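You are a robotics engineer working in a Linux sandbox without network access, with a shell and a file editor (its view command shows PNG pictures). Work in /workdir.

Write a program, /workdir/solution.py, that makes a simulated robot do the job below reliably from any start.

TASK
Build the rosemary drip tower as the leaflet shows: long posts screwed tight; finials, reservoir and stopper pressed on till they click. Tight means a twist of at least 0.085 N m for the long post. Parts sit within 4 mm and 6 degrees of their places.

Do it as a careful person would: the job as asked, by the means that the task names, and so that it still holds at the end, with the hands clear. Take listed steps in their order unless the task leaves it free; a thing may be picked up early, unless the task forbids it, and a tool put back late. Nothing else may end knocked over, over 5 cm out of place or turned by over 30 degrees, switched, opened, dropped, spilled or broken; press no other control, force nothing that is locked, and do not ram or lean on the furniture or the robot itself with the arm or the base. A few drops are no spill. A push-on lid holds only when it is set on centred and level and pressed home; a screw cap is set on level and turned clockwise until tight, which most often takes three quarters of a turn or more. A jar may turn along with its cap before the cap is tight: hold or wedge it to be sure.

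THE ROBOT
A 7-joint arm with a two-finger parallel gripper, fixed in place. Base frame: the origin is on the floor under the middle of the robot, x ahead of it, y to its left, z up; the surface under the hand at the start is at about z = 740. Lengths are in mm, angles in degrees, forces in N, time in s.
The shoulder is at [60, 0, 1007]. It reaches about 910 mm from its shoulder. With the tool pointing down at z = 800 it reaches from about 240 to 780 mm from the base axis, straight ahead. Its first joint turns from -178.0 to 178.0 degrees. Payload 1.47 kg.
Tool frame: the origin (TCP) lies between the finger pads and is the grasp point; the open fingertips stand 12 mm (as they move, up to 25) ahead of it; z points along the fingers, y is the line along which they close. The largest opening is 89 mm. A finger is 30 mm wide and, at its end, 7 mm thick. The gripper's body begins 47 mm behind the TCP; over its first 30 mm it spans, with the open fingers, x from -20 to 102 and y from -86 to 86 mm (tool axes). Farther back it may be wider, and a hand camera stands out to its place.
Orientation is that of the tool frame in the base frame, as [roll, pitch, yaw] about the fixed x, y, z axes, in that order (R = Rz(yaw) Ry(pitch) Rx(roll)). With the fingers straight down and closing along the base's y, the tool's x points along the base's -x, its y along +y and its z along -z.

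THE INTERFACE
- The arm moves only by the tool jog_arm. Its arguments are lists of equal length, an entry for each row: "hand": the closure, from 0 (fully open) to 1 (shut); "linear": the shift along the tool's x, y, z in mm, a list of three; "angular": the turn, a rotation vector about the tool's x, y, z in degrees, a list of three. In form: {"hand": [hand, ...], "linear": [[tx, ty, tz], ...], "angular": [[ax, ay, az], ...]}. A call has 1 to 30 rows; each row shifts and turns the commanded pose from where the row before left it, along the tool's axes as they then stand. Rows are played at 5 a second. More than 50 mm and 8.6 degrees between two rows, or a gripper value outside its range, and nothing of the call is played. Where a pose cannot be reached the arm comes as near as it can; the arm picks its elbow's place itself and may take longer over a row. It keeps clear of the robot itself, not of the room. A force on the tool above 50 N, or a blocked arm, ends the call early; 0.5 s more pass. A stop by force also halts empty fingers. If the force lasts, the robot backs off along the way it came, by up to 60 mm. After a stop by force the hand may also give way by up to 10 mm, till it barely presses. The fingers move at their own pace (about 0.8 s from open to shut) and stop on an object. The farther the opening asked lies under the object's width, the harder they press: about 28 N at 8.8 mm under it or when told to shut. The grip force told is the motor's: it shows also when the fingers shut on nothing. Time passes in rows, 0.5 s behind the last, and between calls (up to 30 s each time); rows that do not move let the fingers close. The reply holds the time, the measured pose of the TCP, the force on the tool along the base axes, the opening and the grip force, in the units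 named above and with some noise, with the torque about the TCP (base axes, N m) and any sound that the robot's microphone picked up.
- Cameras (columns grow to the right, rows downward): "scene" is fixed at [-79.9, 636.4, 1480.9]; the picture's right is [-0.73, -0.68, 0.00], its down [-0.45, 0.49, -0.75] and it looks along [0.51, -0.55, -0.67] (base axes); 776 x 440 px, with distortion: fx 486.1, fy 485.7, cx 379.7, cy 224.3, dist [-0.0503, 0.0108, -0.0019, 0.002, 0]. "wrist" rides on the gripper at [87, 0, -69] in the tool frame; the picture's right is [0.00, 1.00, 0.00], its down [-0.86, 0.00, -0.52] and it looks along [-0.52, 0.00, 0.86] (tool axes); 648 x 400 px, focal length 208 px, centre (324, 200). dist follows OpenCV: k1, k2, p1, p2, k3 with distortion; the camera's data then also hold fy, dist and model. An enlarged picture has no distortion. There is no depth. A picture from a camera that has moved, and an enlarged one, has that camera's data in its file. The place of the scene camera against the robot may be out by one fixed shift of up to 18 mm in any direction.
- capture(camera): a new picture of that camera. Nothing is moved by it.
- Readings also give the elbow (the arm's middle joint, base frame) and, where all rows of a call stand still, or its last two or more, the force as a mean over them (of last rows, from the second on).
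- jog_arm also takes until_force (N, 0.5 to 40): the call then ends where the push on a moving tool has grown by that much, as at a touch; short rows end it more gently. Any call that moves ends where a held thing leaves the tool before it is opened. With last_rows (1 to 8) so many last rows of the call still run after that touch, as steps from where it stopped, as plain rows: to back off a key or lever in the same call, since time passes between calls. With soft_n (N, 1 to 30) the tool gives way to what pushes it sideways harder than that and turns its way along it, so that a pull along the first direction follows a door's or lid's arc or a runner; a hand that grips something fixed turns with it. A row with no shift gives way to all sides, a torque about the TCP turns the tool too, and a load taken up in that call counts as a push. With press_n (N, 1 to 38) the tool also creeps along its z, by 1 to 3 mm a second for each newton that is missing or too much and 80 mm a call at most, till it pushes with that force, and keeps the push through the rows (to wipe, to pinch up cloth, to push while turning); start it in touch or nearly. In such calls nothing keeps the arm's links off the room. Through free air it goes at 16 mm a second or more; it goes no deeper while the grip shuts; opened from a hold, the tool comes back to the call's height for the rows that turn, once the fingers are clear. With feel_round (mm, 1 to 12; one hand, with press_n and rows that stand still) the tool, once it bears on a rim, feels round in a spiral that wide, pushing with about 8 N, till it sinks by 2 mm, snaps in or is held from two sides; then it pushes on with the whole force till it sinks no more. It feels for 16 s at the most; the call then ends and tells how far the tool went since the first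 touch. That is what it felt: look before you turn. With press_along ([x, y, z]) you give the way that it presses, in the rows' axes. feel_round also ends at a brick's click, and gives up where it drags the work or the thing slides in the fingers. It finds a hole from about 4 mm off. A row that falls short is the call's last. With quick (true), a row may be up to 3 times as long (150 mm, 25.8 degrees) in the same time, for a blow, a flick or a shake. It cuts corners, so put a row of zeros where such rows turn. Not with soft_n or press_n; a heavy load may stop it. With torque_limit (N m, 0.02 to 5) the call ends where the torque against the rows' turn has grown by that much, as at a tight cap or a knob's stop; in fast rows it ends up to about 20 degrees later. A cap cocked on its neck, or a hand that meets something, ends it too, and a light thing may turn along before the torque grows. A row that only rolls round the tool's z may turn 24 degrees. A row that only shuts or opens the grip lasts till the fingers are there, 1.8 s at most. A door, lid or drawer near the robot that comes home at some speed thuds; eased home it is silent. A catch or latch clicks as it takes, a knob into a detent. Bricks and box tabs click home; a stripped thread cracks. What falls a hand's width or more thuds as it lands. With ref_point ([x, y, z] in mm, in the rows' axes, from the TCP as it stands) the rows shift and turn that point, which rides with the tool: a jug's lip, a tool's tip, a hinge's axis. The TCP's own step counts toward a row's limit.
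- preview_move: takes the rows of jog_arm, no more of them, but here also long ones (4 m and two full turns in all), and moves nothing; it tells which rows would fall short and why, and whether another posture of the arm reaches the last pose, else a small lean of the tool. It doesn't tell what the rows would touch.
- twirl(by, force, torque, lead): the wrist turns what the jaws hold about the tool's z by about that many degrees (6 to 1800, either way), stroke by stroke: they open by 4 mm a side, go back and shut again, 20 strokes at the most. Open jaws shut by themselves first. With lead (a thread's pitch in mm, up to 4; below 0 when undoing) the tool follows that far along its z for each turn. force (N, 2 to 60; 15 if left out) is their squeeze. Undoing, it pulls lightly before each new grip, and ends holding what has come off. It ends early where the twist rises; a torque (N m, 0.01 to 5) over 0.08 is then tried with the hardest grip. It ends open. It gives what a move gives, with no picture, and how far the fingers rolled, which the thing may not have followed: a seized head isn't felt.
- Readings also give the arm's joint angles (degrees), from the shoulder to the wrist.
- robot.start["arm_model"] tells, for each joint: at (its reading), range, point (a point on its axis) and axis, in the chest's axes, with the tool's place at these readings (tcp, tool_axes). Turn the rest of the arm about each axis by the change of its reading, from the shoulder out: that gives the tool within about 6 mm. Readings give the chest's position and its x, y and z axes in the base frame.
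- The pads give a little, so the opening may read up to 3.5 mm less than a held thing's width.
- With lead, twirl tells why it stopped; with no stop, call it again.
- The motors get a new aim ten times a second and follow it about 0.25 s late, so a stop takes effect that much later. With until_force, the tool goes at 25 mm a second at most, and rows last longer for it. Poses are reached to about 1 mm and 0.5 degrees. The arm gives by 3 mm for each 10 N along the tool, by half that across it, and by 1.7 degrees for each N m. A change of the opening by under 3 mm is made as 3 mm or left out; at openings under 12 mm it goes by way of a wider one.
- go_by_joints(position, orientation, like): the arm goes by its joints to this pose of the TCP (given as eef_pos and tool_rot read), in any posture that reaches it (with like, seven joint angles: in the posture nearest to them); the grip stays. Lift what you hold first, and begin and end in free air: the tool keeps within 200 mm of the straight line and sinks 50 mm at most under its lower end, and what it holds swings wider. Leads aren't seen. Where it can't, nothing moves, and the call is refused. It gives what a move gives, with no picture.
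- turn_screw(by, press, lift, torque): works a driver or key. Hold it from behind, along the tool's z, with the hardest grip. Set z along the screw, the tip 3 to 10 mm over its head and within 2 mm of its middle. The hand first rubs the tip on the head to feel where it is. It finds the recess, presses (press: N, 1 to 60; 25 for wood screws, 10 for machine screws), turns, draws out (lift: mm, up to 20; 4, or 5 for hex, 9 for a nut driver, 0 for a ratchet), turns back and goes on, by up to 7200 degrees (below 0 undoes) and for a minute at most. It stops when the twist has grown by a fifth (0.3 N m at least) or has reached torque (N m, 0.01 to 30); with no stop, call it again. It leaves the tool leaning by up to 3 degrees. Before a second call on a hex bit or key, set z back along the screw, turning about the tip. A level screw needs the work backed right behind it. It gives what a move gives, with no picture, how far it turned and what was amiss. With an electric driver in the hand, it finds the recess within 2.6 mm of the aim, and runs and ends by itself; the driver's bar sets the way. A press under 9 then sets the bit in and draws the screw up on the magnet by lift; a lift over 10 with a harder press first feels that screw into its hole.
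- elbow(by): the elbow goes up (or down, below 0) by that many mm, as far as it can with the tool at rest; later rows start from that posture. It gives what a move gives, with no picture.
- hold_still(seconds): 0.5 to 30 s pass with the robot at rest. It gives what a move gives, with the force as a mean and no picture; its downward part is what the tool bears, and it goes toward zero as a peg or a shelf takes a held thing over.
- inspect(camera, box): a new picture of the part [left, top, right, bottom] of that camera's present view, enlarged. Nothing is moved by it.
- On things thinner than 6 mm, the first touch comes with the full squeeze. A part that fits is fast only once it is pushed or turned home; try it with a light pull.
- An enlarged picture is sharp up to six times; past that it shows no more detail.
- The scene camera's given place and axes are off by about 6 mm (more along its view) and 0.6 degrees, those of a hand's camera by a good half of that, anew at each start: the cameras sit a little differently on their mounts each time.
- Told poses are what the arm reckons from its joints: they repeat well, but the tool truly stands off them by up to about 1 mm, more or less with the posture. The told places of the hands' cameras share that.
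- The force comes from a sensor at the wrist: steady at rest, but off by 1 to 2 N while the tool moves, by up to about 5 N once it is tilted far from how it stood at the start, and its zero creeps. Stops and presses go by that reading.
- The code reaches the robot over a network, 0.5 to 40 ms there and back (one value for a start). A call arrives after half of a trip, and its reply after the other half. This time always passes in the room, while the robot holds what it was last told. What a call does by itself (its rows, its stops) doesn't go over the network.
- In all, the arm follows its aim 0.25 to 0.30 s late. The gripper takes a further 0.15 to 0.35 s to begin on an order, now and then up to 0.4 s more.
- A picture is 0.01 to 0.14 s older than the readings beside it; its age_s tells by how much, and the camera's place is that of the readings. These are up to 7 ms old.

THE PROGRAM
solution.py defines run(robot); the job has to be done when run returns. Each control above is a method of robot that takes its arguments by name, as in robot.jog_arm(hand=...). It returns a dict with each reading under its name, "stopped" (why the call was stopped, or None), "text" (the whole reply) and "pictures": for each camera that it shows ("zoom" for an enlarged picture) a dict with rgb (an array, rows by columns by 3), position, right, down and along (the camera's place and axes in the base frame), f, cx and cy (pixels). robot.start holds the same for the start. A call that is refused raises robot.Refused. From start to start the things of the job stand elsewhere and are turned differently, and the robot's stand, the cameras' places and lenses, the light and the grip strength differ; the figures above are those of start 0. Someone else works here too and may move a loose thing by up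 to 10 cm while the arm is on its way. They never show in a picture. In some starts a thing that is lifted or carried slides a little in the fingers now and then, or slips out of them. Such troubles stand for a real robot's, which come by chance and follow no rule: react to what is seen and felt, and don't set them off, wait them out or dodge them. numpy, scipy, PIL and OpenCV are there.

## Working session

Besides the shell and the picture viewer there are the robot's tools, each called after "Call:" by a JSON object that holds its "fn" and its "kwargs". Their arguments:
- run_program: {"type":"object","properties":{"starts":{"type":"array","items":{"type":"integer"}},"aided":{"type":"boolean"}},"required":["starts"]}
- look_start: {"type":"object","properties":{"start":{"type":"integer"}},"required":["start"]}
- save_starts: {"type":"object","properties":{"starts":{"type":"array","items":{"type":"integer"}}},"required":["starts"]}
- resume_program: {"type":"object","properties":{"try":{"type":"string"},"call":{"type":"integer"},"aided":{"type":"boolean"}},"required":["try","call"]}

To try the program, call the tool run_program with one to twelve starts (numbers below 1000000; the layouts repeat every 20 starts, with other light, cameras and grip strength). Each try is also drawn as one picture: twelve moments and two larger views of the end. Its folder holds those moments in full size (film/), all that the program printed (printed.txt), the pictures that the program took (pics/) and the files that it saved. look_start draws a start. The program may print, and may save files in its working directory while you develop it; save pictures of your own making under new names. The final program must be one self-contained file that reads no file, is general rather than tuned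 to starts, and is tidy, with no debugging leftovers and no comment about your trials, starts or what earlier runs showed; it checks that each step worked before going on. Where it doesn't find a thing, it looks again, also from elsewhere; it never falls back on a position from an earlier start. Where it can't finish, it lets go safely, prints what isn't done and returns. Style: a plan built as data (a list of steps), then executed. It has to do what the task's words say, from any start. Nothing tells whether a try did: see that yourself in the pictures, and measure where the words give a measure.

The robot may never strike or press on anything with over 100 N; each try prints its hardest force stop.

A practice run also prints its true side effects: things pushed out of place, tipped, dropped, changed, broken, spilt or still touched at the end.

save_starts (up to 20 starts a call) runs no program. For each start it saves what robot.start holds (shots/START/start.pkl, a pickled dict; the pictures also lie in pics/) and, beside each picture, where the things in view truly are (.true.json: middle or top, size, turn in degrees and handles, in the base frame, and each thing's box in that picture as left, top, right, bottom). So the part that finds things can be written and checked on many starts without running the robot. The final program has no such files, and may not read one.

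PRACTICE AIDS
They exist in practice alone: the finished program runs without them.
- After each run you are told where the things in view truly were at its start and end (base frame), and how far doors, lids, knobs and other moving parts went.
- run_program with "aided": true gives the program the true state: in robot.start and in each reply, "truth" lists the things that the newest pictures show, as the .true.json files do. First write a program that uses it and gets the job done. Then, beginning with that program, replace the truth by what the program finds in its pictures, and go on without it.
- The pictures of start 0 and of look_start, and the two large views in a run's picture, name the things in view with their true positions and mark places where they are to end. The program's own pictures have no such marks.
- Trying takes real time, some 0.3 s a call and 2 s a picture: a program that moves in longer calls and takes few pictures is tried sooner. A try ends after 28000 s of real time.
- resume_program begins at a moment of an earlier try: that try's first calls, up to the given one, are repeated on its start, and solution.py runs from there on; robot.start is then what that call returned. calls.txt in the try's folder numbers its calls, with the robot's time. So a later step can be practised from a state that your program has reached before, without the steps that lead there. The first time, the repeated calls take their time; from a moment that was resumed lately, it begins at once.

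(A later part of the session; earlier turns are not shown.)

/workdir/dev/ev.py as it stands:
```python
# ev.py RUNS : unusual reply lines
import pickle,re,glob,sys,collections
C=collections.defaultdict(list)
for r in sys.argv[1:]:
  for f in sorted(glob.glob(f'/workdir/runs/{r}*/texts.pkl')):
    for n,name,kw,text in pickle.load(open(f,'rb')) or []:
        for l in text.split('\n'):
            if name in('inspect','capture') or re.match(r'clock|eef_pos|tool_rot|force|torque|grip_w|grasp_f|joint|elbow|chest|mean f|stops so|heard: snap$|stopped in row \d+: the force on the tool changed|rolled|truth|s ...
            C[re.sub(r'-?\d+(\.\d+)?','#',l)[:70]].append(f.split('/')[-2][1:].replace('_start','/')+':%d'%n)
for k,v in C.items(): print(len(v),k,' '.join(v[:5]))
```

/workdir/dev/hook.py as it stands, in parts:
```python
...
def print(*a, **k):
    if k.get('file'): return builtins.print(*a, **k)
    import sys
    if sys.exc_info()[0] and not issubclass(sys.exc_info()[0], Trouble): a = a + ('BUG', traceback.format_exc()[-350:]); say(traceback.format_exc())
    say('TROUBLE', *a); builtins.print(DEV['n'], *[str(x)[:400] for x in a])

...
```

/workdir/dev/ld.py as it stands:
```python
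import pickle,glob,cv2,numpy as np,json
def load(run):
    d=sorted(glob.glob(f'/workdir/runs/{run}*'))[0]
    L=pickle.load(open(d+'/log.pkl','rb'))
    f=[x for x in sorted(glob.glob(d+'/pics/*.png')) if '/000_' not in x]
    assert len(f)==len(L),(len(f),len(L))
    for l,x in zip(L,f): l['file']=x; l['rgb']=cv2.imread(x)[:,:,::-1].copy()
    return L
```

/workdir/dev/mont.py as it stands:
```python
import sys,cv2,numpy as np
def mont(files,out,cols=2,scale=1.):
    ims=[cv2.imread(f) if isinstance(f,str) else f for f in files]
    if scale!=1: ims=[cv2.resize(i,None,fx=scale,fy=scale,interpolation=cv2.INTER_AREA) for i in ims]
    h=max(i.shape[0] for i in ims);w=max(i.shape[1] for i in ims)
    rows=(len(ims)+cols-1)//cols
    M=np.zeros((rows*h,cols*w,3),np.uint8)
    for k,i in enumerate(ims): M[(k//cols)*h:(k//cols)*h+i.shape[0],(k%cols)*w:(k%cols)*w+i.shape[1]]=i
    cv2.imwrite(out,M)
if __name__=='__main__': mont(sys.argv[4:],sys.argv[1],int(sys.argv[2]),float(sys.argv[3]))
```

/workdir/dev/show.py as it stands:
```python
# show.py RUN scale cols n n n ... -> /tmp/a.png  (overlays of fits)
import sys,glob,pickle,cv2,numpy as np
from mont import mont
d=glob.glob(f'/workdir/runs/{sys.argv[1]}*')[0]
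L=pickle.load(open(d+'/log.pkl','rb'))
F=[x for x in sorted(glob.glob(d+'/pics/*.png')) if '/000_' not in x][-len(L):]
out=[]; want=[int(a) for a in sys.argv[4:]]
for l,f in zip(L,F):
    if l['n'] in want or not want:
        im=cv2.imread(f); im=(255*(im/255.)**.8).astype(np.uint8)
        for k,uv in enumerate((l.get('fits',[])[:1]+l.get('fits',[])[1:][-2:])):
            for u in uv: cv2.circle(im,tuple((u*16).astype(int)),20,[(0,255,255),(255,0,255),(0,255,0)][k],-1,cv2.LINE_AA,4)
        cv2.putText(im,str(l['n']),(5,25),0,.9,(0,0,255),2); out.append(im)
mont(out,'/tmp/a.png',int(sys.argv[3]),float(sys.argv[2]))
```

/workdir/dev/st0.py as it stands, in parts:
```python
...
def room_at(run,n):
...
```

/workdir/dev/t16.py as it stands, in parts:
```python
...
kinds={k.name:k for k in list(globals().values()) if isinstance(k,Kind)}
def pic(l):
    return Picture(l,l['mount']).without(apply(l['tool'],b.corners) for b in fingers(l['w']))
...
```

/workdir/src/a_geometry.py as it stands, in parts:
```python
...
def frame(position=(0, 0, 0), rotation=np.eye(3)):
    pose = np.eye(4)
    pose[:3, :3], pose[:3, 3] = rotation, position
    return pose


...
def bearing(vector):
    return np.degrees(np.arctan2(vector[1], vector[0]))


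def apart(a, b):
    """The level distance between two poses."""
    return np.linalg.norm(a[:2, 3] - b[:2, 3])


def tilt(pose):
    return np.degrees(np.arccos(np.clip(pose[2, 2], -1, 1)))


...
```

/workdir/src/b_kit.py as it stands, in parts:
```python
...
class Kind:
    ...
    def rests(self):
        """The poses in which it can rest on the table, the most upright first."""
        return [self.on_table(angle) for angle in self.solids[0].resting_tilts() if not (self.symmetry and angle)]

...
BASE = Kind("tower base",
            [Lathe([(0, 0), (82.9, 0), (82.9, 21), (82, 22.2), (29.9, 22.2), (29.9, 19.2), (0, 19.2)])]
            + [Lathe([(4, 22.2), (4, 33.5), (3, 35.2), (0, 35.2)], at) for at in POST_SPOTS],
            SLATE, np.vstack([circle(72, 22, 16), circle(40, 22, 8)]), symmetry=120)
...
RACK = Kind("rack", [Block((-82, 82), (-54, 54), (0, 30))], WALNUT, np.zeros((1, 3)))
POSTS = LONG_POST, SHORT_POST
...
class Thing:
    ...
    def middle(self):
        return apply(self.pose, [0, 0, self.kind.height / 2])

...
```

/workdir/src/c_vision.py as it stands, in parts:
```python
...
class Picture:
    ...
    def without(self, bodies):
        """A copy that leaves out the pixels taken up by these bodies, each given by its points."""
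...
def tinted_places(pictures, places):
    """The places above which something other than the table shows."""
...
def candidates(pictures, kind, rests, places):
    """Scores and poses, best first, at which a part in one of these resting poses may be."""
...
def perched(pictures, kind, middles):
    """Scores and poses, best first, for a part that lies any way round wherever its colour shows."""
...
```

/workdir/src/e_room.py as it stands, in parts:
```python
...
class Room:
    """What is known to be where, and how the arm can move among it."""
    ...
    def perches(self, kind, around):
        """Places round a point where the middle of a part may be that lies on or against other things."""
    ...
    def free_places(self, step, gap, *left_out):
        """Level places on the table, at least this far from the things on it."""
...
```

```bash
cd /workdir && cat src/c_vision.py; cat dev/st0.py dev/t20.py dev/hook.py dev/r2.py
```

```text
# ---------------------------------------------------------------- pictures

ORIENTATIONS = 12
SEEN = 0.4              # the share of a shape's edges that a picture has to show where it is expected
CLEARLY_SEEN = 0.52     # and where it may be any way round


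class Picture:
    """An undistorted picture.  `told` is the camera's pose as given, `pose` that with its mount corrected."""

    def __init__(self, data, mount=np.eye(4)):
        axes = Rotation.from_matrix(np.c_[data["right"], data["down"], data["along"]]).as_matrix()
        self.told = frame(data["position"], axes)
        self.pose = self.told @ mount
        self.rgb = np.asarray(data["rgb"])
        self.f, self.centre = data["f"], np.array([data["cx"], data["cy"]]) - 0.5
        self.size = np.array(self.rgb.shape[1::-1])
        self.open = np.pad(np.ones(self.size[::-1] - 6, np.uint8), 3)

    def without(self, bodies):
        """A copy that leaves out the pixels taken up by these bodies, each given by its points."""
        other = copy(self)
        other.open = self.open.copy()
        for points in bodies:
            outline = cv2.convexHull(self.pixels(apply(inverse(self.pose), points)).astype(np.int32))
            cv2.fillConvexPoly(other.open, outline, 0)
        return other

    def coarse(self, point, grain):
        """A smaller copy in which a pixel at the point is about this wide."""
        shrink = max(1, round(grain * self.f / np.linalg.norm(point - self.pose[:3, 3])))
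        width, height = self.size // shrink
        rgb = cv2.resize(self.rgb[:height * shrink, :width * shrink], (width, height), interpolation=cv2.INTER_AREA)
        (right, down, along, position), (cx, cy) = self.pose[:3].T, (self.centre + 0.5) / shrink
        return Picture(dict(rgb=rgb, position=position, right=right, down=down, along=along,
                            f=self.f / shrink, cx=cx, cy=cy))

    @cached_property
    def tone(self):
        return cv2.GaussianBlur(np.sqrt(self.rgb.astype(np.float32) + 4), (0, 0), 0.8)

    @cached_property
    def colour(self):
        """Blueness, greenness and lightness against the table, which is the bluest thing in view."""
        r, g, b = np.moveaxis(np.log(cv2.blur(self.rgb.astype(np.float32), (3, 3)) + 6), 2, 0)
        colour = np.dstack([b - r, g - (r + b) / 2, (r + g + b) / 3])
        some = colour[::4, ::4].reshape(-1, 3)
        return colour - np.median(some[some[:, 0] > np.percentile(some[:, 0], 92) - 0.15], axis=0)

    @cached_property
    def response(self):
        """How clear an edge each pixel shows, for each of the orientations."""
        gx, gy = (cv2.Sobel(self.tone, cv2.CV_32F, *d) / 8 for d in ((1, 0), (0, 1)))
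        xx, xy, yy = (cv2.GaussianBlur((a * b).sum(2), (0, 0), 0.7) for a, b in ((gx, gx), (gx, gy), (gy, gy)))
        floor = 0.012 + 4 * np.median(xx + yy)
        maps = []
        for a in np.arange(ORIENTATIONS) * np.pi / ORIENTATIONS:
            across = xx * np.cos(a) ** 2 + xy * np.sin(2 * a) + yy * np.sin(a) ** 2
            maps.append((255 * np.maximum(across, 0) / (across + 4 * (xx + yy - across) + floor)).astype(np.uint8))
        return np.array(maps)

    def pixels(self, points):
        """Where points of the camera's frame show."""
        return self.centre + self.f * points[..., :2] / np.maximum(points[..., 2:], 1)

    def lookup(self, points):
        """Columns and rows of points of the base frame, and which of them are in view."""
        uv = self.pixels(apply(inverse(self.pose), points))
        column, row = np.moveaxis(np.clip(uv + 0.5, 0, self.size - 1).astype(int), -1, 0)
        return column, row, self.open[row, column] > 0

    def takes_in(self, point, margin):
        local = apply(inverse(self.pose), point)
        return (np.abs(self.pixels(local) - self.size / 2) < self.size / 2 + self.f * margin / max(local[2], 1)).all()

    def trace(self, solids, pose, others=(), spacing=5.0):
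        """The visible edge points of a shape, their pixels and normals, and the share that is in view."""
        to_camera = inverse(self.pose) @ pose
        eye = inverse(to_camera)[:3, 3]
        edges = [solid.edges(eye, spacing * max(to_camera[2, 3], 60) / self.f) for solid in solids]
        points, tangents = (np.vstack(part) for part in zip(*edges))
        keep = ~np.any([solid.hides(points, eye) for solid in solids], axis=0)
        points, tangents = points[keep], tangents[keep]
        uv = self.pixels(apply(to_camera, points))
        keep = self.lookup(apply(pose, points))[2]
        for other_solids, other_pose in others:
            relative = inverse(other_pose) @ pose
            for solid in other_solids:
                keep[keep] = ~solid.hides(apply(relative, points[keep]), apply(relative, eye))
        d = self.pixels(apply(to_camera, points[keep] + 0.05 * tangents[keep])) - uv[keep]
        normals = d[:, ::-1] * [1, -1] / (np.linalg.norm(d, axis=1, keepdims=True) + 1e-9)
        return points[keep], uv[keep], normals, keep.sum() / max(len(keep), 1)

    def nearest_edges(self, uv, normals, reach):
        """The offset along each normal of the likeliest edge, and its strength from 0 to 1."""
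        if not len(uv):
            return np.zeros(0), np.zeros(0)
        s = np.arange(-reach - 1.5, reach + 1.6, 0.5)
        lines = [uv[:, None] + s[:, None] * normals[:, None] + k * normals[:, None, ::-1] * [1, -1] for k in (-2, 0, 2)]
        tone = sum(cv2.remap(self.tone, line.astype(np.float32), None, cv2.INTER_LINEAR,
                             borderMode=cv2.BORDER_REPLICATE) for line in lines) / 3
        slope = np.linalg.norm(tone[:, 2:] - tone[:, :-2], axis=2)
        before, here, after = slope[:, :-2], slope[:, 1:-1], slope[:, 2:]
        strength = here ** 2 / (here ** 2 + 0.25 ** 2) * (here > before) * (here >= after)
        best = np.arange(len(uv)), (strength * np.exp(-0.5 * (s[2:-2] / reach) ** 2)).argmax(1)
        fine = (before - after)[best] / np.minimum((before - 2 * here + after)[best], -1e-6)
        return s[best[1] + 2] + 0.25 * np.clip(fine, -1, 1), strength[best]


def score_of(item):
    """Sorts pairs of a score and a find with the best first."""
    return -item[0]


def colour_match(pictures, kind, pose, shifts):
    """How well the part's colour shows, from 0 to 1, with the part moved by each of the shifts."""
    points = apply(pose, kind.patch) + shifts[:, None]
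    total, weight = np.zeros(len(shifts)), 0.3
    for picture in pictures:
        column, row, seen = picture.lookup(points)
        off = (((picture.colour[row, column] - kind.colour[0]) / kind.colour[1]) ** 2).sum(-1)
        tinted = picture.colour[row, column, 0] < -0.12
        total = total + (seen * tinted / (1 + (off / 4) ** 2)).mean(1)
        weight = weight + seen.mean(1)
    return total / weight


def edge_match(pictures, solids, pose, shifts, others=()):
    """How well the shape's edges show, from 0 to 1, with the shape moved by each of the shifts."""
    total, weight = np.zeros(len(shifts)), 0.15
    for picture in pictures:
        points, _, normals, share = picture.trace(solids, pose, others, spacing=4.0)
        if share < 0.1:
            continue
        some = slice(None, None, len(points) // 150 + 1)
        column, row, seen = picture.lookup(apply(pose, points[some]) + shifts[:, None])
        bins = np.round(np.arctan2(normals[some, 1], normals[some, 0]) * ORIENTATIONS / np.pi).astype(int)
        total += share * (picture.response[bins % ORIENTATIONS, row, column] * seen).mean(1) / 255
        weight = weight + share * seen.mean(1)
    return total / weight


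def best_shift(pictures, kind, pose, shifts, others=()):
    """The best score by edges and colour among the shifts of a part, and its pose there."""
    pictures = [p for p in pictures if p.takes_in(pose[:3, 3], 70)]
    scores = edge_match(pictures, kind.solids[:1], pose, shifts, others)
    scores *= np.sqrt(colour_match(pictures, kind, pose, shifts))
    return scores.max(), frame(shifts[scores.argmax()]) @ pose


def fit_edges(layout, spread, reaches=(5, 3, 2, 2)):
    """Fits the unknowns x, which start at zero with the given spread, to the edges in pictures.

    layout(x) lists (picture, camera pose, solids, their pose, what may hide them).
    Returns x and the share of the model's edges that were found.
    """
    spread = np.array(spread, float)
    free = np.flatnonzero(spread)
    x, found = np.zeros(len(spread)), 0.0
    for reach in reaches:
        matches, strengths = [], []
        for picture, camera, solids, pose, others in layout(x):
            picture.pose = camera
            points, uv, normals, _ = picture.trace(solids, pose, others)
            offsets, strength = picture.nearest_edges(uv, normals, reach)
            matches.append((points, normals, (uv * normals).sum(1) + offsets))
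            strengths.append(strength)
        strength = np.concatenate(strengths)
        if len(strength) < 12:
            return x, 0.0

        def misses(at):
            return np.concatenate([(picture.pixels(apply(inverse(camera) @ pose, points)) * normals).sum(1) - goal
                                   for (picture, camera, _, pose, _), (points, normals, goal)
                                   in zip(layout(at), matches)])

        start = misses(x)
        slopes = np.stack([(misses(x + 1e-3 * np.eye(len(x))[i]) - start) / 1e-3 for i in free], 1)
        step = np.zeros(len(free))
        for scale in (1, 1, 0.5, 0.3, 0.25, 0.25):
            weights = strength / (1 + ((start + slopes @ step) / (reach * scale)) ** 2) ** 2 / 4
            step = np.linalg.solve(slopes.T @ (weights[:, None] * slopes) + np.diag(spread[free] ** -2),
                                   -slopes.T @ (weights * start) - x[free] / spread[free] ** 2)
        x[free] += step
        found = (strength * (np.abs(start + slopes @ step) < 1.2)).mean()
    return x, found


def fit_pose(pictures, solids, pose, spread, others=(), reaches=(5, 3, 2, 2), pivot=None):
    """Refines a pose; the spread is that of its shift and turn in the pivot's frame (level, if none is given)."""
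    pivot = frame(pose[:3, 3]) if pivot is None else pivot

    def moved(x):
        return pivot @ nudge(x) @ inverse(pivot) @ pose

    x, found = fit_edges(lambda x: [(p, p.pose, solids, moved(x), others) for p in pictures], spread, reaches)
    return moved(x), found


def best_turn(pictures, kind, pose):
    """Turns a base or shelf about its axis till its studs or holes match."""
    turns = [pose @ spin(a) for a in np.arange(-60, 60, 1.0)]
    return max(turns, key=lambda p: edge_match(pictures, kind.solids[1:], p, np.zeros((1, 3)))[0])


def likeliest(pictures, solids, poses, shifts, count):
    """The few of the poses, each moved by its best shift, at which a shape's edges show best."""
    scores = np.array([edge_match(pictures, solids, pose, shifts) for pose in poses])
    return [frame(shifts[scores[k].argmax()]) @ poses[k] for k in np.argsort(-scores.max(1))[:count]]


def tinted_places(pictures, places):
    """The places above which something other than the table shows."""
    points = places[:, None] + np.vstack([circle(r, TABLE_TOP + h, 3) for r, h in ((3, 10), (18, 12), (10, 35))])
    tinted, views = 0, 0.1
    for picture in pictures:
        column, row, seen = picture.lookup(points)
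        tinted, views = tinted + (seen * (picture.colour[row, column, 0] < -0.12)).sum(1), views + seen.sum(1)
    return places[tinted / views > 0.15]


def candidates(pictures, kind, rests, places):
    """Scores and poses, best first, at which a part in one of these resting poses may be."""
    found = []
    for rest in rests:
        colours = colour_match(pictures, kind, rest, places)
        for _ in range(20 if lies(rest) else 55):
            if colours.max(initial=0) > 0.25:
                place = places[colours.argmax()]
                found.append(best_shift(pictures, kind, frame(place) @ rest, grid(14, 2.0)))
                colours[np.abs(places - place).max(1) < 15] = 0
    found = sorted(found, key=score_of)[:12]
    return sorted((best_shift(pictures, kind, pose, grid(3, 0.75)) for _, pose in found), key=score_of)


def tumbled(pictures, kind, middles, count):
    """Scores and poses, best first, for a part that lies any way round with its middle at one of these places."""
    centre = middles.mean(0)
    pictures = [p.coarse(centre, kind.grain) for p in pictures]
    poses = [frame(centre) @ attitude for attitude in kind.attitudes]
    colours = np.array([colour_match(pictures, kind, pose, middles - centre) for pose in poses])
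    found = [best_shift(pictures, kind, pose, middles[likely] - centre)
             for pose, likely in zip(poses, colours > 0.55 * colours.max()) if likely.any()]
    poses = [fit_pose(pictures, kind.solids[:1], pose, [3, 3, 3, 5, 5, 5], (), (3, 2, 2),
                      frame(Thing(kind, pose).middle))[0] for _, pose in sorted(found, key=score_of)[:3 * count]]
    return sorted((best_shift(pictures, kind, pose, np.zeros((1, 3))) for pose in poses), key=score_of)[:count]


def perched(pictures, kind, middles):
    """Scores and poses, best first, for a part that lies any way round wherever its colour shows."""
    colours = colour_match(pictures, replace(kind, patch=cube(1, 1) * kind.radius / 2.5), frame(), middles)
    found, least = [], max(0.25, 0.5 * colours.max(initial=0))
    for _ in range(5):
        if colours.max(initial=0) > least:
            near = np.linalg.norm(middles - middles[colours.argmax()], axis=1) < kind.size + 12
            likely = np.argsort(-colours * near)[:min(2500, (near & (colours > 0.5 * least)).sum())]
            found += tumbled(pictures, kind, middles[likely], 1)
            colours[near] = 0
    return sorted(found, key=score_of)


def upended(kind, pose):
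    return pose @ nudge([0, 0, kind.height, 180, 0, 0])


def perforation(pictures, kind, pose):
    """How much of a pattern the pictures show where the part has its holes."""
    total = 0.0
    for picture in pictures:
        facing = spin(bearing(apply(inverse(pose), picture.pose[:3, 3])))
        holes = np.array([circle(kind.radius, h, 90)[np.arange(-11, 12)] for h in kind.perforated])
        column, row, seen = picture.lookup(apply(pose @ facing, holes))
        total += np.median(np.abs(np.diff(picture.tone[row, column, 1])) * seen[:, 1:])
    return total


def attitude(pictures, kind, guesses, others):
    """The pose near the first of the guesses that explains the most edges in close pictures, or None."""
    def fit(guess, bonus=0.0):
        pose, found = fit_pose(pictures, kind.solids[:1], guess, [2, 2, 2, 3, 3, 3], others, (6, 4, 3, 2, 2),
                               frame(Thing(kind, guess).middle))
        traces = [picture.trace(kind.solids[:1], pose, others) for picture in pictures]
        possible = max(share for *_, share in traces) > 0.3 and apply(pose, kind.surface)[:, 2].min() > TABLE_TOP - 5
        return possible * (found + bonus - CLEARLY_SEEN) * sum(len(points) for points, *_ in traces), pose

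    middles = Thing(kind, guesses[0]).middle + cube(max(14, kind.size / 2.5), 2 * kind.grain)
    fits = [fit(guess, 0.03) for guess in guesses] + [fit(pose) for _, pose in tumbled(pictures, kind, middles, 5)]
    for _, pose in sorted(fits, key=score_of)[:2]:
        fits += [fit(Thing(kind, p).settled(15, 6)) for p in [pose] + [upended(kind, pose)] * (not kind.symmetry)]
    evidence, pose = min(fits, key=score_of)
    if evidence <= 0:
        return None
    return max(pose, upended(kind, pose), key=lambda p: perforation(pictures, kind, p)) if kind.perforated else pose


def find_table(scene):
    """The table's frame (x along it, y away from the robot), from its blue top in the fixed camera."""
    floor = grid(1500, 5.0) + [0, 0, TABLE_TOP]
    d = floor - scene["position"]
    xy = np.c_[d @ scene["right"], d @ scene["down"]] / np.maximum(d @ scene["along"], 1)[:, None]
    k, r2 = scene.get("dist", [0, 0]), np.minimum((xy ** 2).sum(1, keepdims=True), 2)
    uv = [scene["cx"], scene["cy"]] + scene["f"] * xy * (1 + k[0] * r2 + k[1] * r2 ** 2)
    side = round(len(floor) ** 0.5)
    r, g, b = np.moveaxis(cv2.remap(cv2.blur(np.asarray(scene["rgb"], np.float32), (3, 3)),
                                    uv.reshape(side, side, 2).astype(np.float32), None, cv2.INTER_LINEAR), 2, 0)
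    blueness = np.log((b + 6) / (r + 6)) * (g > r) * (b > 50)
    blue = (blueness > 0.5 * np.percentile(blueness, 97)).astype(np.uint8)
    _, labels, stats, _ = cv2.connectedComponentsWithStats(cv2.morphologyEx(blue, cv2.MORPH_OPEN, np.ones((5, 5))))
    large = 1 + np.flatnonzero(stats[1:, cv2.CC_STAT_AREA] > 0.1 * stats[1:, cv2.CC_STAT_AREA].max())
    centre, size, angle = cv2.minAreaRect(floor[np.isin(labels, large).ravel(), :2].astype(np.float32))
    table = frame([*centre, TABLE_TOP]) @ spin(angle + 90 * (size[0] < size[1]))
    return table if table[:2, 1] @ table[:2, 3] > 0 else table @ spin(180)


def find_leaflet(pictures, table):
    """The pose of the leaflet, which leans back on the far half of the table."""
    shifts = (grid(200, 8.0) * [1, 0.6, 0] + [0, 110, 0]) @ table[:3, :3].T
    border = np.vstack([np.linspace([-210, -14, 0], [210, -14, 0], 20), [[-225, 20, 0], [225, 20, 0]] * 4])
    best = []
    for angle in np.arange(-21, 22, 3.0):
        foot = table @ spin(angle)
        pose = foot @ nudge([0, 0, 3.5, LEAFLET_SLOPE, 0, 0])
        score = colour_match(pictures, LEAFLET, pose, shifts)
        likely = np.flatnonzero(score > 0.7 * score.max())
        looks = [(p, *p.lookup(apply(foot, border) + shifts[likely, None])) for p in pictures]
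        bare = sum((seen * (p.colour[row, column, 0] > -0.15)).mean(1) for p, column, row, seen in looks)
        score = score[likely] * bare / (0.3 + sum(seen.mean(1) for *_, seen in looks))
        if len(likely):
            best.append((score.max(), frame(shifts[likely[score.argmax()]]) @ pose))
    pose = max(best, key=lambda item: item[0])[1]
    return fit_pose(pictures, LEAFLET.solids, pose, [8, 8, 0, 0, 0, 2], reaches=(8, 5, 3))[0]


from common import *
kinds={k.name:k for k in list(globals().values()) if isinstance(k,Kind)}
def room_at(run,n):
    d=sorted(glob.glob(f'/workdir/runs/{run}*'))[0]
    S=pickle.load(open(d+'/states.pkl','rb')); st=S[max(k for k in S if k<=n)]
    room=Room(Chain(st['start']),st['table']); things=[x[:3] for x in st['things']]
    L=[l for l in pickle.load(open(d+'/log.pkl','rb')) if st['n']<l['n']<=n]
    if L: things=L[-1]['things']
    room.things=[Thing(kinds[k],p,f) for k,p,f in things]
    return room
# offline: logged searches
from t16 import *
for run in sys.argv[1:]:
    L=load(run); by={l['n']:l for l in L}
    for l in L:
        if 'search' not in l: continue
        name,around,ns,table,things=l['search']; kind=kinds[name]
        room=Room(None,table); room.things=[Thing(kinds[k],p,f) for k,p,f in things]
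        P=[pic(by[n]).without(t.points for t in room.things if not(t.kind is RACK and kind in POSTS)) for n in ns]; t0=time.time()
        places=tinted_places(P,room.free_places(6.0,4.0))
        c=candidates(P,kind,rests(kind,upset=True),places)
        out=[]
        for s,p in c:
            t=Thing(kind,p)
            if s>0.8*LEAST_SCORE and all(np.linalg.norm(t.middle-m)>10 for m,_ in out):
                gap=min(o.level_distance(t.points).min() for o in room.things)
                out.append((t.middle,'%.2f(%d,%d) t%d gap%d'%(s,*t.middle[:2],tilt(p),gap)))
        print(run[4:],l['n'],name,len(P),'%.0fs'%(time.time()-t0),'; '.join(o for _,o in out[:5]),flush=True)


# ================================================================ DEV HOOKS
import pickle, traceback, base64, zlib
DEV = dict(log=[], n=0, f=None, robot=None, clock=0)
np.set_printoptions(suppress=True, linewidth=200, precision=2)
def say(*a):
    if DEV['f'] is None: DEV['f'] = open('dev.txt', 'w')
    print(f"[{DEV['n']:3d} {DEV['clock']:6.1f} {time.process_time():5.0f}]", *a, file=DEV['f'], flush=True)
class Spy:
    def __init__(self, robot):
        self.r, self.start, self.Refused = robot, robot.start, robot.Refused
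    def __getattr__(self, name):
        def call(**kw):
            try:
                r = getattr(self.r, name)(**kw)
            except self.Refused as e:
                say('REFUSED', name, e); raise
            DEV['n'] += 1; DEV['clock'] = r.get('clock', DEV['clock'])
            if 'truth' in r: DEV['truth'] = r['truth']
            if name not in ('inspect', 'capture'):
                opts = {k: v for k, v in kw.items() if k not in ('hand', 'linear', 'angular', 'position', 'orientation', 'like')}
                extra = {k: v for k, v in r.items() if k not in ('stopped', 'text', 'clock', 'eef_pos', 'tool_rot', 'force', 'torque', 'grip_width', 'grasp_force', 'joint angles', 'elbow', 'chest position', 'chest axes', 'pictures', 'truth', 'mean force', 'stops so far') and not k.startswith(('joints allow', 'stopped in'))}
                say(' ', name, len(kw.get('hand', [])), opts or '', r.get('eef_pos'), 'F', r.get('force'), 'w', r.get('grip_width'), (r['stopped'] or '')[:75], extra or '', np.round(r['joint angles']).astype(int) if name == 'go_by_joints' else '')
            DEV.setdefault('texts', []).append((DEV['n'], name, kw, r['text']))
            return r
        return call
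_photo = Eyes.photograph
def photo(self, points):
    p = _photo(self, points)
    p.n = DEV['n']; DEV['pics'] = DEV.get('pics', [])[-3:] + [p]
    DEV['log'].append(dict(n=p.n, position=p.told[:3, 3], right=p.told[:3, 0], down=p.told[:3, 1], along=p.told[:3, 2], f=p.f, cx=p.centre[0] + .5, cy=p.centre[1] + .5, mount=self.mount, tool=self.tool(p), w=self.mover.opening, truth=DEV.get('truth'),
                           things=[(t.kind.name, t.pose, t.fitted) for t in self.room.things], load=self.mover.load and (self.mover.load.kind.name, self.mover.load.pose)))
    return p
Eyes.photograph = photo
_fit = fit_pose
def fit_pose(pictures, solids, pose, spread, others=(), reaches=(5, 3, 2, 2), pivot=None):
    T, found = _fit(pictures, solids, pose, spread, others, reaches, pivot)
    DEV['best'] = max(DEV.get('best', 0), found * (len(reaches) == 5))
    if len(pictures) == 1:
        import sys
        say('   fit', sys._getframe(1).f_code.co_name, 'found %.2f' % found, 'shift', T[:3, 3] - pose[:3, 3], 'turn', turn_vector(T @ inverse(pose)))
        DEV['log'][-1].setdefault('fits', []).append(pictures[0].trace(solids, T, others, 7)[1].astype(np.float32))
        DEV['log'][-1].setdefault('found', []).append((sys._getframe(1).f_code.co_name, found))
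    return T, found
def report(room):
    truth = DEV.get('truth') or []
    for t in room.things:
        say('thing', t.kind.name, (t.pose[:3, 3] if t.kind in (LEAFLET, RACK) else t.middle).round(1), 'yaw %.0f tilt %.0f' % (bearing(t.pose[:3, 2] if tilt(t.pose) > 45 else t.pose[:3, 0]), tilt(t.pose)))
def finish():
    pickle.dump(DEV['log'], open('log.pkl', 'wb')); pickle.dump(DEV.get('texts'), open('texts.pkl', 'wb'))
def save_state(b, tag):
    names = {id(t): n for n, t in b.built.items()}
    st = dict(things=[(t.kind.name, t.pose, t.fitted, names.get(id(t))) for t in b.room.things], mount=b.eyes.mount, camera=b.eyes.camera, table=b.room.table, closure=b.mover.closure, aim=b.mover.aim,
              start={k: v for k, v in DEV['start'].items() if k in ('arm_model', 'chest position', 'eef_pos', 'tool_rot')}, lens=(b.eyes.lens.f, b.eyes.lens.centre), n=DEV['n'], load=b.mover.load and (b.mover.load.kind.name, b.mover.load.pose))
    DEV.setdefault('states', {})[DEV['n']] = st
    pickle.dump(DEV['states'], open('states.pkl', 'wb')); say('=== STATE', tag)
def make_builder(robot):
    if 'STATE' not in globals():
        DEV['start'] = robot.start
        return Builder(robot, PLAN)
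    st = pickle.loads(zlib.decompress(base64.b64decode(STATE)))
    kinds = {k.name: k for k in globals().values() if isinstance(k, Kind)}
    DEV['start'], DEV['n'] = st['start'], st['n']
    b = Builder.__new__(Builder); b.robot = robot
    b.room = Room(Chain(st['start']), st['table']); b.mover = Mover(robot, b.room); b.mover.closure, b.mover.aim = st['closure'], st['aim']
    
    e = b.eyes = Eyes.__new__(Eyes); e.robot, e.mover, e.room, e.parts = robot, b.mover, b.room, [BASE] + [s.kind for s in PLAN]
    e.lens = Picture(dict(right=[1, 0, 0], down=[0, 1, 0], along=[0, 0, 1], position=[0, 0, 0], rgb=np.zeros((400, 648, 3), np.uint8), f=st['lens'][0], cx=st['lens'][1][0] + .5, cy=st['lens'][1][1] + .5))
    b.hand = Hand(b.mover, b.eyes)
    e.camera, e.mount, b.built = st['camera'], st['mount'], {}
    for kind, pose, fitted, name in st['things']:
        b.room.things.append(Thing(kinds[kind], frame(pose[:3, 3], Rotation.from_matrix(pose[:3, :3] / np.linalg.norm(pose[:3, :3], axis=0)).as_matrix()), fitted))
        if name: b.built[name] = b.room.things[-1]
    return b

_plan = Room.plan_carry
def plan(self, thing, goals, grips, lift=0.0):
    c = _plan(self, thing, goals, grips, lift)
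    if grips: say('plan', thing.kind.name, c and ('cost %.1f lean %.0f' % (c.cost, 180 - tilt(c.grip.pose)), c.grip.pose[:3, 3], 'tilt %.0f->%.0f' % (tilt(thing.pose), tilt(goals[0]))))
    return c
Room.plan_carry = plan
_lower = Hand.lower
def lower(self, place, entry):
    r = _lower(self, place, entry); say('short %.1f' % r); return r
Hand.lower = lower

import builtins
def print(*a, **k):
    if k.get('file'): return builtins.print(*a, **k)
    import sys
    if sys.exc_info()[0] and not issubclass(sys.exc_info()[0], Trouble): a = a + ('BUG', traceback.format_exc()[-350:]); say(traceback.format_exc())
    say('TROUBLE', *a); builtins.print(DEV['n'], *[str(x)[:400] for x in a])

_ll = Eyes.locate_load
def ll(self):
    load = self.mover.load
    before = load.pose.copy(); r = _ll(self)
    d = difference(load.pose, before)
    if np.abs(d).max() > 1.5 or not np.abs(d).max() > 1e-9: say('LOAD', d.round(1))
Eyes.locate_load = ll
def desc(t): return '%s %s tilt %.0f dir %.0f' % (t.kind.name, t.middle.round(0), tilt(t.pose), bearing(t.pose[:, 2]))
def truth_near(t):
    T = [(np.linalg.norm(np.array(x['centre']) - t.middle), x['tilt'], x['centre']) for x in DEV.get('truth') or [] if t.kind.name.split()[-1] in x['name']]
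    return 'TRUE off %.1f tilt %s' % min(T)[:2] if T else ''
_ex = Eyes.examine
def ex(self, thing, *g):
    before = desc(thing); DEV['best'] = 0; r = _ex(self, thing, *g)
    say('EXAMINE', r, '%.2f' % DEV['best'], before, '->', desc(thing)[len(thing.kind.name):], truth_near(thing))
    for l in DEV['log'][-2:]: l['examined'] = (thing.kind.name, thing.pose, r)
    for l, p in zip(DEV['log'][-2:], DEV['pics'][-2:]): l['fits'] = [p.trace(thing.kind.solids, thing.pose, self.room.near(thing), 7)[1].astype(np.float32)]
    return r
Eyes.examine = ex
_se = Eyes.search
def se(self, pictures, kind, around):
    say('SEARCH', kind.name, around.round(0), len(pictures))
    DEV['log'][-1]['search'] = (kind.name, around, [p.n for p in pictures], self.room.table, [(t.kind.name, t.pose, t.fitted) for t in self.room.things])
    return _se(self, pictures, kind, around)
Eyes.search = se
def drop(b, over, rng, speed=20, lean=0):
    """own test: lets the held part fall while the hand moves"""
    m = b.mover
    d = circle(speed, 0, 12)[rng.integers(12)]
    goal = displaced(over, np.r_[0, 0, 0, circle(lean, 0, 12)[rng.integers(12)]])
    if np.isnan(b.room.chain.solve([frame(-4 * d) @ goal])).any(): goal, d = over, 0 * d
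    m.travel(frame(-4 * d) @ goal)
    m.closure = float(1 - (m.grip.span + 14) / FULL_OPENING)
    m.play([frame(k * d) @ m.aim for k in range(1, 6)])
    m.play([m.aim] * 3); m.set_fingers(0)
    say('DROPPED', m.load.kind.name)
    raise Trouble('test drop')

def run(robot):
    robot = Spy(robot)
    try:
        b = make_builder(robot); m = b.mover
        if not b.built:
            b.prepare(); report(b.room); say('mount', b.eyes.mount[:3, 3], turn_vector(b.eyes.mount)); save_state(b, 'prepared')
        for step in PLAN:
            if step.name in b.built: continue
            try: b.perform(step); b.mend(PLAN)
            except Trouble as e:
                print('FAILED', e); break
            save_state(b, step.name); finish()
        b.withdraw()
    except Exception:
        print(traceback.format_exc()[-400:])
    finish()
```

```bash
cd /workdir && cat dev/fn.sh dev/common.py | head -40; ls runs | tail -14; ls runs/028_start51; source dev/fn.sh; python3 dev/ev.py 028_start16 028_start47 028_start51 | cut -c1-200 | head -60
```

```text
f () 
{ 
    awk -v a=$2 -v b=$3 '{n=substr($0,2,3)+0} n>=a&&n<=b' ../runs/$1*/dev.txt | sed 's/^\[\(...\)[^]]*\]/\1/; s/jog_arm//; s/until_force/uf/' | cut -c1-${4:-130}
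}
import sys,glob,pickle,time
exec(''.join(open(f).read() for f in sorted(glob.glob('/workdir/src/*.py'))))
from ld import load
from mont import mont
np.set_printoptions(suppress=True,linewidth=200,precision=2)
def draw(pic,items,scale=1.0,others=()):
    im=cv2.resize(pic.rgb[:,:,::-1],None,fx=scale,fy=scale,interpolation=cv2.INTER_CUBIC)
    im=(255*(im/255.)**.75).astype(np.uint8)
    for solids,T in items:
        for u in pic.trace(solids,T,others,6/scale)[1]:
            cv2.circle(im,tuple(((u+.5)*scale*16-8).astype(int)),14,(0,255,255),-1,cv2.LINE_AA,4)
    return im
027_start27
027_start28
028_start16
028_start30
028_start32
028_start34
028_start35
028_start37
028_start40
028_start43
028_start47
028_start49
028_start51
028_start53
calls.txt
dev.txt
film
film.png
log.pkl
pics
printed.txt
solution.py
states.pkl
texts.pkl
14 fingers rolled: # 28/16:73 28/16:103 28/16:135 28/16:136 28/47:61
14 strokes: # 28/16:73 28/16:103 28/16:135 28/16:136 28/47:61
3 stopped in row #: the held thing left the tool; the commanded pose is  28/16:152 28/51:70 28/51:462
2 heard: thud 28/47:121 28/47:370
3 stopped: the held thing left the tool; the commanded pose is now the m 28/47:121 28/47:370 28/51:434
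```

```bash
cd /workdir/dev && source fn.sh; cat ../runs/028_start51/printed.txt | head -30 | cut -c1-250; tail -5 ../runs/028_start51/calls.txt | cut -c1-200; grep -E "TROUBLE|SEARCH|EXAMINE|plan |STATE" ../runs/028_start51/dev.txt | tail -40 | cut -c1-200
```

```text
70 long post 2: the long post slipped from the fingers
212 lower shelf: the ring shelf isn't where it was
434 finial 1: the finial slipped from the fingers
462 finial 1: the finial slipped from the fingers
595 finial 3: the finial slipped from the fingers
608 1366.9 s inspect
609 1369.1 s go_by_joints
610 1369.5 s inspect
611 1373.0 s go_by_joints
612 1373.3 s inspect
[226  703.7   139] SEARCH ring shelf [544. 318. 745.] 3
[230  712.5   142] EXAMINE True 0.86 ring shelf [480. 296. 745.] tilt 0 dir 0 ->  [481. 296. 745.] tilt 0 dir 0 TRUE off 1.1 tilt 0
[230  712.5   143] plan ring shelf ('cost 0.1 lean 0', array([-22.28, -38.58,  24.65]), 'tilt 0->0')
[249  746.2   144] === STATE lower shelf
[249  746.2   144] plan infusion cup ('cost 0.0 lean 0', array([ 0.  ,  0.  , 66.86]), 'tilt 0->0')
[291  804.9   146] === STATE infusion cup
[291  804.9   147] plan steel filter ('cost 0.2 lean 5', array([ 0.  ,  0.12, 68.08]), 'tilt 0->0')
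[310  832.7   148] === STATE steel filter
[310  832.7   149] plan rosemary pod ('cost 0.0 lean 0', array([ 0.  ,  0.  , 75.09]), 'tilt 0->0')
[332  862.2   150] === STATE rosemary pod
[332  862.2   150] plan spreader lid ('cost 0.1 lean 0', array([ 0.  ,  0.  , 27.14]), 'tilt 0->0')
[351  889.7   152] === STATE spreader lid
[351  889.7   152] plan short post ('cost 0.0 lean 0', array([ 0.  ,  0.  , 67.09]), 'tilt 0->0')
[370  920.7   153] === STATE short post 1
[370  920.7   154] plan short post ('cost 0.2 lean 0', array([ 0.  ,  0.  , 67.09]), 'tilt 0->0')
[388  950.4   155] === STATE short post 2
[388  950.4   155] plan short post ('cost 0.1 lean 0', array([ 0.  ,  0.  , 67.09]), 'tilt 0->0')
[406  977.8   156] === STATE short post 3
[406  977.8   157] plan ring shelf ('cost 0.1 lean 0', array([44.55, -0.  , 24.65]), 'tilt 0->0')
[425 1009.2   159] === STATE upper shelf
[425 1009.2   161] plan finial ('cost 1.6 lean 0', array([ 0. ,  0. , 28.1]), 'tilt 0->0')
[434 1031.4   163] TROUBLE finial 1: the finial slipped from the fingers
[448 1058.9   165] SEARCH finial [210. 349. 796.] 3
[453 1069.4   173] EXAMINE True 0.77 finial [164. 384. 749.] tilt 90 dir -45 ->  [164. 384. 749.] tilt 90 dir -41 TRUE off 229.7 tilt 0
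[453 1069.4   174] plan finial None
[453 1069.4   174] plan finial ('cost 11.6 lean 75', array([-21.24,   0.  ,  18.5 ]), 'tilt 90->25')
[462 1089.6   175] TROUBLE finial 1: the finial slipped from the fingers
[476 1113.4   176] SEARCH finial [164. 384. 791.] 3
[483 1126.6   185] EXAMINE True 0.88 finial [197. 381. 749.] tilt 90 dir -150 ->  [197. 382. 749.] tilt 90 dir -149 TRUE off 246.2 tilt 0
[483 1126.6   186] plan finial None
[483 1126.6   187] plan finial ('cost 12.9 lean 90', array([-20.6,   0. ,  15. ]), 'tilt 90->25')
[503 1185.5   193] plan finial ('cost 1.7 lean 0', array([ 0. ,  0. , 28.1]), 'tilt 0->0')
[540 1239.3   196] === STATE finial 1
[540 1239.3   198] plan finial ('cost 1.5 lean 0', array([ 0. ,  0. , 28.1]), 'tilt 0->0')
[572 1286.6   210] EXAMINE True 0.83 finial [300. 405. 973.] tilt 0 dir 0 ->  [300. 404. 970.] tilt 0 dir 0 TRUE off 367.2 tilt 0
[585 1317.3   211] === STATE finial 2
[585 1317.3   213] plan finial ('cost 1.6 lean 0', array([ 0. ,  0. , 28.1]), 'tilt 0->0')
[595 1335.5   214] TROUBLE finial 3: the finial slipped from the fingers
[606 1354.1   224] EXAMINE False 0.33 finial [364. 336. 970.] tilt 0 dir 0 ->  [364. 336. 970.] tilt 0 dir 0 TRUE off 46.2 tilt 0
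[612 1373.0   225] SEARCH finial [ 359.  347. 1014.] 3
```

```bash
cd /workdir/dev && source fn.sh; f 028_start51 425 470 170 | head -70
```

```text
425    fit locate_tower found 0.69 shift [-0.03  0.11  0.08] turn [ 0.    0.   -0.09]
425    fit locate_seated found 0.88 shift [-0.23 -0.76  0.05] turn [-0.33  0.17 -0.17]
425 === STATE upper shelf
425 plan finial ('cost 1.6 lean 0', array([ 0. ,  0. , 28.1]), 'tilt 0->0')
426    1  [381.8, 355.7, 1015.4] F [-0.3, -0.3, 0.0] w 32.0   
427   go_by_joints 0  [207.6, 349.3, 1010.2] F [-0.8, -0.1, 0.0] w 32.0   [ 65 -19   2 129   1  70   6]
428    26 {'uf': 10.0} [209.0, 349.1, 813.5] F [-0.8, -0.1, 0.1] w 32.0   
429    fit fit_loose found 0.73 shift [ 0.07 -0.23  0.03] turn [0. 0. 0.]
430    1  [211.3, 349.3, 798.1] F [-0.5, -0.1, -0.2] w 32.0   
431    6 {'uf': 8} [211.2, 349.3, 767.9] F [-0.2, -0.2, -0.2] w 32.0   
432    1  [211.3, 349.3, 767.8] F [-0.3, 0.1, -0.2] w 17.9   
433    3  [210.9, 349.5, 813.3] F [-0.2, -0.6, -0.1] w 16.8   
434   go_by_joints 0  [210.9, 349.4, 812.9] F [-0.4, -0.1, -0.3] w 0.0 the held thing left the tool; the commanded pose is now the measured one  [ 62  -1   5 147   0  34 
434 TROUBLE finial 1: the finial slipped from the fingers
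435    2  [210.9, 349.4, 812.9] F [-0.3, -0.2, -0.1] w 0.0   
436    2 {'uf': 25} [210.6, 349.7, 833.2] F [-0.4, -0.3, 0.0] w 0.0   
437    1  [210.6, 349.8, 833.2] F [-0.5, -0.3, 0.1] w 88.8   
438    25 {'uf': 10.0} [210.8, 350.0, 983.1] F [-0.5, -0.3, 0.0] w 88.8   
439   go_by_joints 0  [320.1, 425.1, 1123.8] F [-0.6, -0.2, 0.0] w 88.8   [ 60   8   3  82  -9  94 -70]
441   go_by_joints 0  [393.9, 368.4, 1122.9] F [-0.6, -0.2, -0.2] w 88.8   [45  8 -2 82  9 93 70]
443   go_by_joints 0  [184.2, 288.2, 1060.6] F [-0.5, 0.5, -0.3] w 88.8   [ 66 -46   1 144   1  67  -1]
445   go_by_joints 0  [165.0, 378.8, 1063.6] F [-0.1, -0.1, -0.1] w 88.8   [ 80 -14   0 115  -9  82 -66]
447   go_by_joints 0  [262.5, 336.5, 1063.6] F [-0.5, -0.6, 0.2] w 88.8   [ 52 -14   2 116   9  82  66]
448 SEARCH finial [210. 349. 796.] 3
449   go_by_joints 0  [188.7, 373.0, 961.1] F [-0.3, -0.3, 0.0] w 88.8   [ 70 -13   5 131  -9  63 -76]
450   go_by_joints 0  [188.8, 373.2, 850.9] F [-0.5, -0.1, -0.2] w 88.8   [ 69  -2   6 140 -12  44 -71]
452   go_by_joints 0  [123.1, 387.8, 846.2] F [-0.5, 0.5, 0.1] w 88.8   [ 77  -3   3 143   2  41  84]
453 EXAMINE True 0.77 finial [164. 384. 749.] tilt 90 dir -45 ->  [164. 384. 749.] tilt 90 dir -41 TRUE off 229.7 tilt 0
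453 plan finial None
453 plan finial ('cost 11.6 lean 75', array([-21.24,   0.  ,  18.5 ]), 'tilt 90->25')
454    1  [123.0, 387.7, 846.1] F [-0.5, 0.0, -0.1] w 32.0   
455   go_by_joints 0  [122.7, 387.4, 853.7] F [-0.7, -0.4, -0.1] w 32.0   [ 77  -4   3 142   2  42  84]
456   go_by_joints 0  [169.9, 380.1, 853.2] F [-0.2, -0.1, -0.1] w 32.0   [ 71  -6  -2 146  23  37  92]
457    10 {'uf': 10.0} [169.9, 379.7, 812.2] F [-0.3, -0.1, -0.1] w 32.0   
458    fit fit_loose found 0.75 shift [ 0.24 -0.48  0.23] turn [-0.   -0.    1.79]
459    1  [170.7, 379.4, 797.5] F [-0.5, -0.2, -0.5] w 32.0   
460    6 {'uf': 8} [170.3, 378.8, 770.4] F [-0.5, -0.2, 0.0] w 32.0   
461    1  [170.3, 378.8, 770.3] F [-0.8, -0.3, 0.2] w 17.6   
462    3  [170.3, 378.6, 812.6] F [-0.5, -0.3, -0.4] w 0.0 stopped in row 3: the held thing left the tool; the commanded pose is now t  
462 TROUBLE finial 1: the finial slipped from the fingers
463    2  [170.1, 379.0, 812.5] F [-0.3, -0.3, 0.0] w 0.0   
464    2 {'uf': 25} [170.5, 378.8, 832.7] F [-0.6, -0.1, 0.0] w 0.0   
465    1  [170.6, 378.7, 832.6] F [-0.4, -0.4, -0.1] w 88.8   
466   go_by_joints 0  [170.2, 378.9, 942.7] F [-0.5, -0.4, -0.2] w 88.8   [ 67 -16   0 139  18  54  96]
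467   go_by_joints 0  [318.7, 423.5, 1123.6] F [-0.6, -0.3, -0.2] w 88.8   [ 65   7  -2  82  -8  93 -71]
469   go_by_joints 0  [393.5, 367.5, 1123.3] F [-0.4, 0.0, -0.1] w 88.8   [48  8 -6 82  9 94 70]
```

```bash
cd /workdir/dev && cat t16.py | head -20; cat > t32.py <<'E'
# offline: a logged search with time and memory
from t16 import *
import resource
run=sys.argv[1]; L=load(run); by={l['n']:l for l in L}
for l in L:
    if 'search' not in l or (len(sys.argv)>2 and l['n']!=int(sys.argv[2])): continue
    name,around,ns,table,things=l['search']; kind=kinds[name]
    room=Room(None,table); room.things=[Thing(kinds[k],p,f) for k,p,f in things]
    P=[pic(by[n]) for n in ns]
    U=[p.without(t.points for t in room.things if not(t.kind is RACK and kind in POSTS)) for p in P]; t0=time.time()
    mem=lambda: resource.getrusage(resource.RUSAGE_SELF).ru_maxrss//1000
    places=tinted_places(U,room.free_places(6.0,4.0))
    c=candidates(U,kind,rests(kind,upset=True),places)
    print(l['n'],name,'table %.0fs %dMB'%(time.time()-t0,mem()),[('%.2f'%s,p[:2,3].round()) for s,p in c[:3]],flush=True); t0=time.time()
    m=room.perches(kind,around); print(len(m))
    c=perched(P,kind,m)
    print(' perched %.0fs %dMB'%(time.time()-t0,mem()),[('%.2f'%s,Thing(kind,p).middle.round()) for s,p in c],flush=True)
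E
free -m; ulimit -v 6000000; python3 t32.py 028_start51 612 2>&1 | tail
```

```text
# offline: hypotheses for logged examinations
from common import *
kinds={k.name:k for k in list(globals().values()) if isinstance(k,Kind)}
def pic(l):
    return Picture(l,l['mount']).without(apply(l['tool'],b.corners) for b in fingers(l['w']))
def cases(run):
    L=load(run)
    for a,b in zip(L,L[1:]):
        if 'examined' in a and 'examined' in b and a['examined'] is b['examined'] or ('examined' in a and 'examined' in b and np.array_equal(a['examined'][1],b['examined'][1]) and b['n']-a['n']<5 and a['examined'][0]==b['examined'][0]):
            name,pose,r=b['examined']; t=Thing(kinds[name],pose)
            T=[(np.linalg.norm(np.array(x['centre'])-t.middle),x['tilt']) for x in b['truth'] or [] if name.split()[-1] in x['name']]
            room=Room(None,None); room.things=[Thing(kinds[k],p,f) for k,p,f in b['things']]
            room.things=[x for x in room.things if not(x.kind is t.kind and np.linalg.norm(x.middle-t.middle)<6)]
            yield b['n'],t,[pic(a),pic(b)],room,(min(T) if T else None),r
if __name__=='__main__':
  for run,want in (('025_start11',(74,100)),('025_start10',(255,)),('025_start12',(188,))):
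    for n,t,P,room,T,r in cases(run):
        if n not in want: continue
        k=t.kind
        for rest in k.rests:
               total        used        free      shared  buff/cache   available
Mem:            3984         351        3562          13         299        3633
Swap:              0           0           0
Traceback (most recent call last):
  File "/workdir/dev/t32.py", line 4, in <module>
    run=sys.argv[1]; L=load(run); by={l['n']:l for l in L}
                       ~~~~^^^^^
  File "/workdir/dev/ld.py", line 6, in load
    assert len(f)==len(L),(len(f),len(L))
           ^^^^^^^^^^^^^^
AssertionError: (145, 137)
```

```bash
cd /workdir/dev && cat ld.py; ls ../runs/028_start51/pics | tail -8; cat ../runs/028_start51/pics/$(ls ../runs/028_start51/pics | grep json | tail -1) | head -c 600; ls -la ../runs/028_start51 | head -20
```

```text
import pickle,glob,cv2,numpy as np,json
def load(run):
    d=sorted(glob.glob(f'/workdir/runs/{run}*'))[0]
    L=pickle.load(open(d+'/log.pkl','rb'))
    f=[x for x in sorted(glob.glob(d+'/pics/*.png')) if '/000_' not in x]
    assert len(f)==len(L),(len(f),len(L))
    for l,x in zip(L,f): l['file']=x; l['rgb']=cv2.imread(x)[:,:,::-1].copy()
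    return L
649_zoom.json
649_zoom.png
651_zoom.json
651_zoom.png
654_zoom.json
654_zoom.png
656_zoom.json
656_zoom.png
{"position": [487.3, 269.9, 1118.7], "right": [-0.5121, -0.8589, 0.0001], "down": [-0.6591, 0.3931, 0.6412], "along": [-0.5508, 0.3283, -0.7674], "f": 381.5, "cx": 325.8, "cy": 366.1, "age_s": 0.095}total 3160
drwxr-xr-x  4 agent agent    4096 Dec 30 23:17 .
drwxr-xr-x 85 agent agent    4096 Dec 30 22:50 ..
-rw-r--r--  1 agent agent   13003 Jan  1  1970 calls.txt
-rw-r--r--  1 agent agent   74985 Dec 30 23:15 dev.txt
drwxr-xr-x  2 agent agent    4096 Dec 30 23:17 film
-rw-r--r--  1 agent agent 1753717 Jan  1  1970 film.png
-rw-r--r--  1 agent agent  852117 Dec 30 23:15 log.pkl
drwxr-xr-x  2 agent agent   12288 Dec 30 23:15 pics
-rw-r--r--  1 agent agent     256 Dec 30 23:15 printed.txt
-rw-r--r--  1 agent agent  109769 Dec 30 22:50 solution.py
-rw-r--r--  1 agent agent   37803 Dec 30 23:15 states.pkl
-rw-r--r--  1 agent agent  343630 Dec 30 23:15 texts.pkl
```

```bash
cd /workdir/dev && cat ../runs/028_start16/printed.txt | cut -c1-200;  cat ../runs/028_start47/printed.txt | cut -c1-200; cat > t33.py <<'E'
from st0 import *
for run,n in (('028_start16',448),('028_start47',387)):
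    room=room_at(run,n)
    print(run,'table',room.table[:3,3],bearing(room.table[:,0]))
    for t in room.things:
        if not t.fitted or t.kind is BASE: print('  ',t.kind.name,t.middle.round(0),'r %.0f'%apart(t.pose,frame(room.chain.shoulder)),'tilt %.0f dir %.0f'%(tilt(t.pose),bearing(t.pose[:,2])))
E
python3 t33.py; python3 show.py 028_start16 0.6 1 440 2>&1 | tail -1
```

```text
152 drip dish: the drip dish slipped from the fingers
448 FAILED the finial can't be taken where it lies
121 drip dish: the drip dish slipped from the fingers
224 steel filter: the steel filter isn't where it was
370 short post 3: the short post slipped from the fingers
387 FAILED the short post can't be taken where it lies
028_start16 table [557.5 477.5 740. ] -45.00000000000002
ValueError: max() iterable argument is emptyTraceback (most recent call last):
  File "/workdir/dev/t33.py", line 6, in <module>
    if not t.fitted or t.kind is BASE: print('  ',t.kind.name,t.middle.round(0),'r %.0f'%apart(t.pose,frame(room.chain.shoulder)),'tilt %.0f dir %.0f'%(tilt(t.pose),bearing(t.pose[:,2])))
                                                              ^^^^^^^^
  File "<string>", line 406, in middle
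  File "<string>", line 65, in apply
ValueError: setting an array element with a sequence. The requested array has an inhomogeneous shape after 1 dimensions. The detected shape was (3,) + inhomogeneous part.
```

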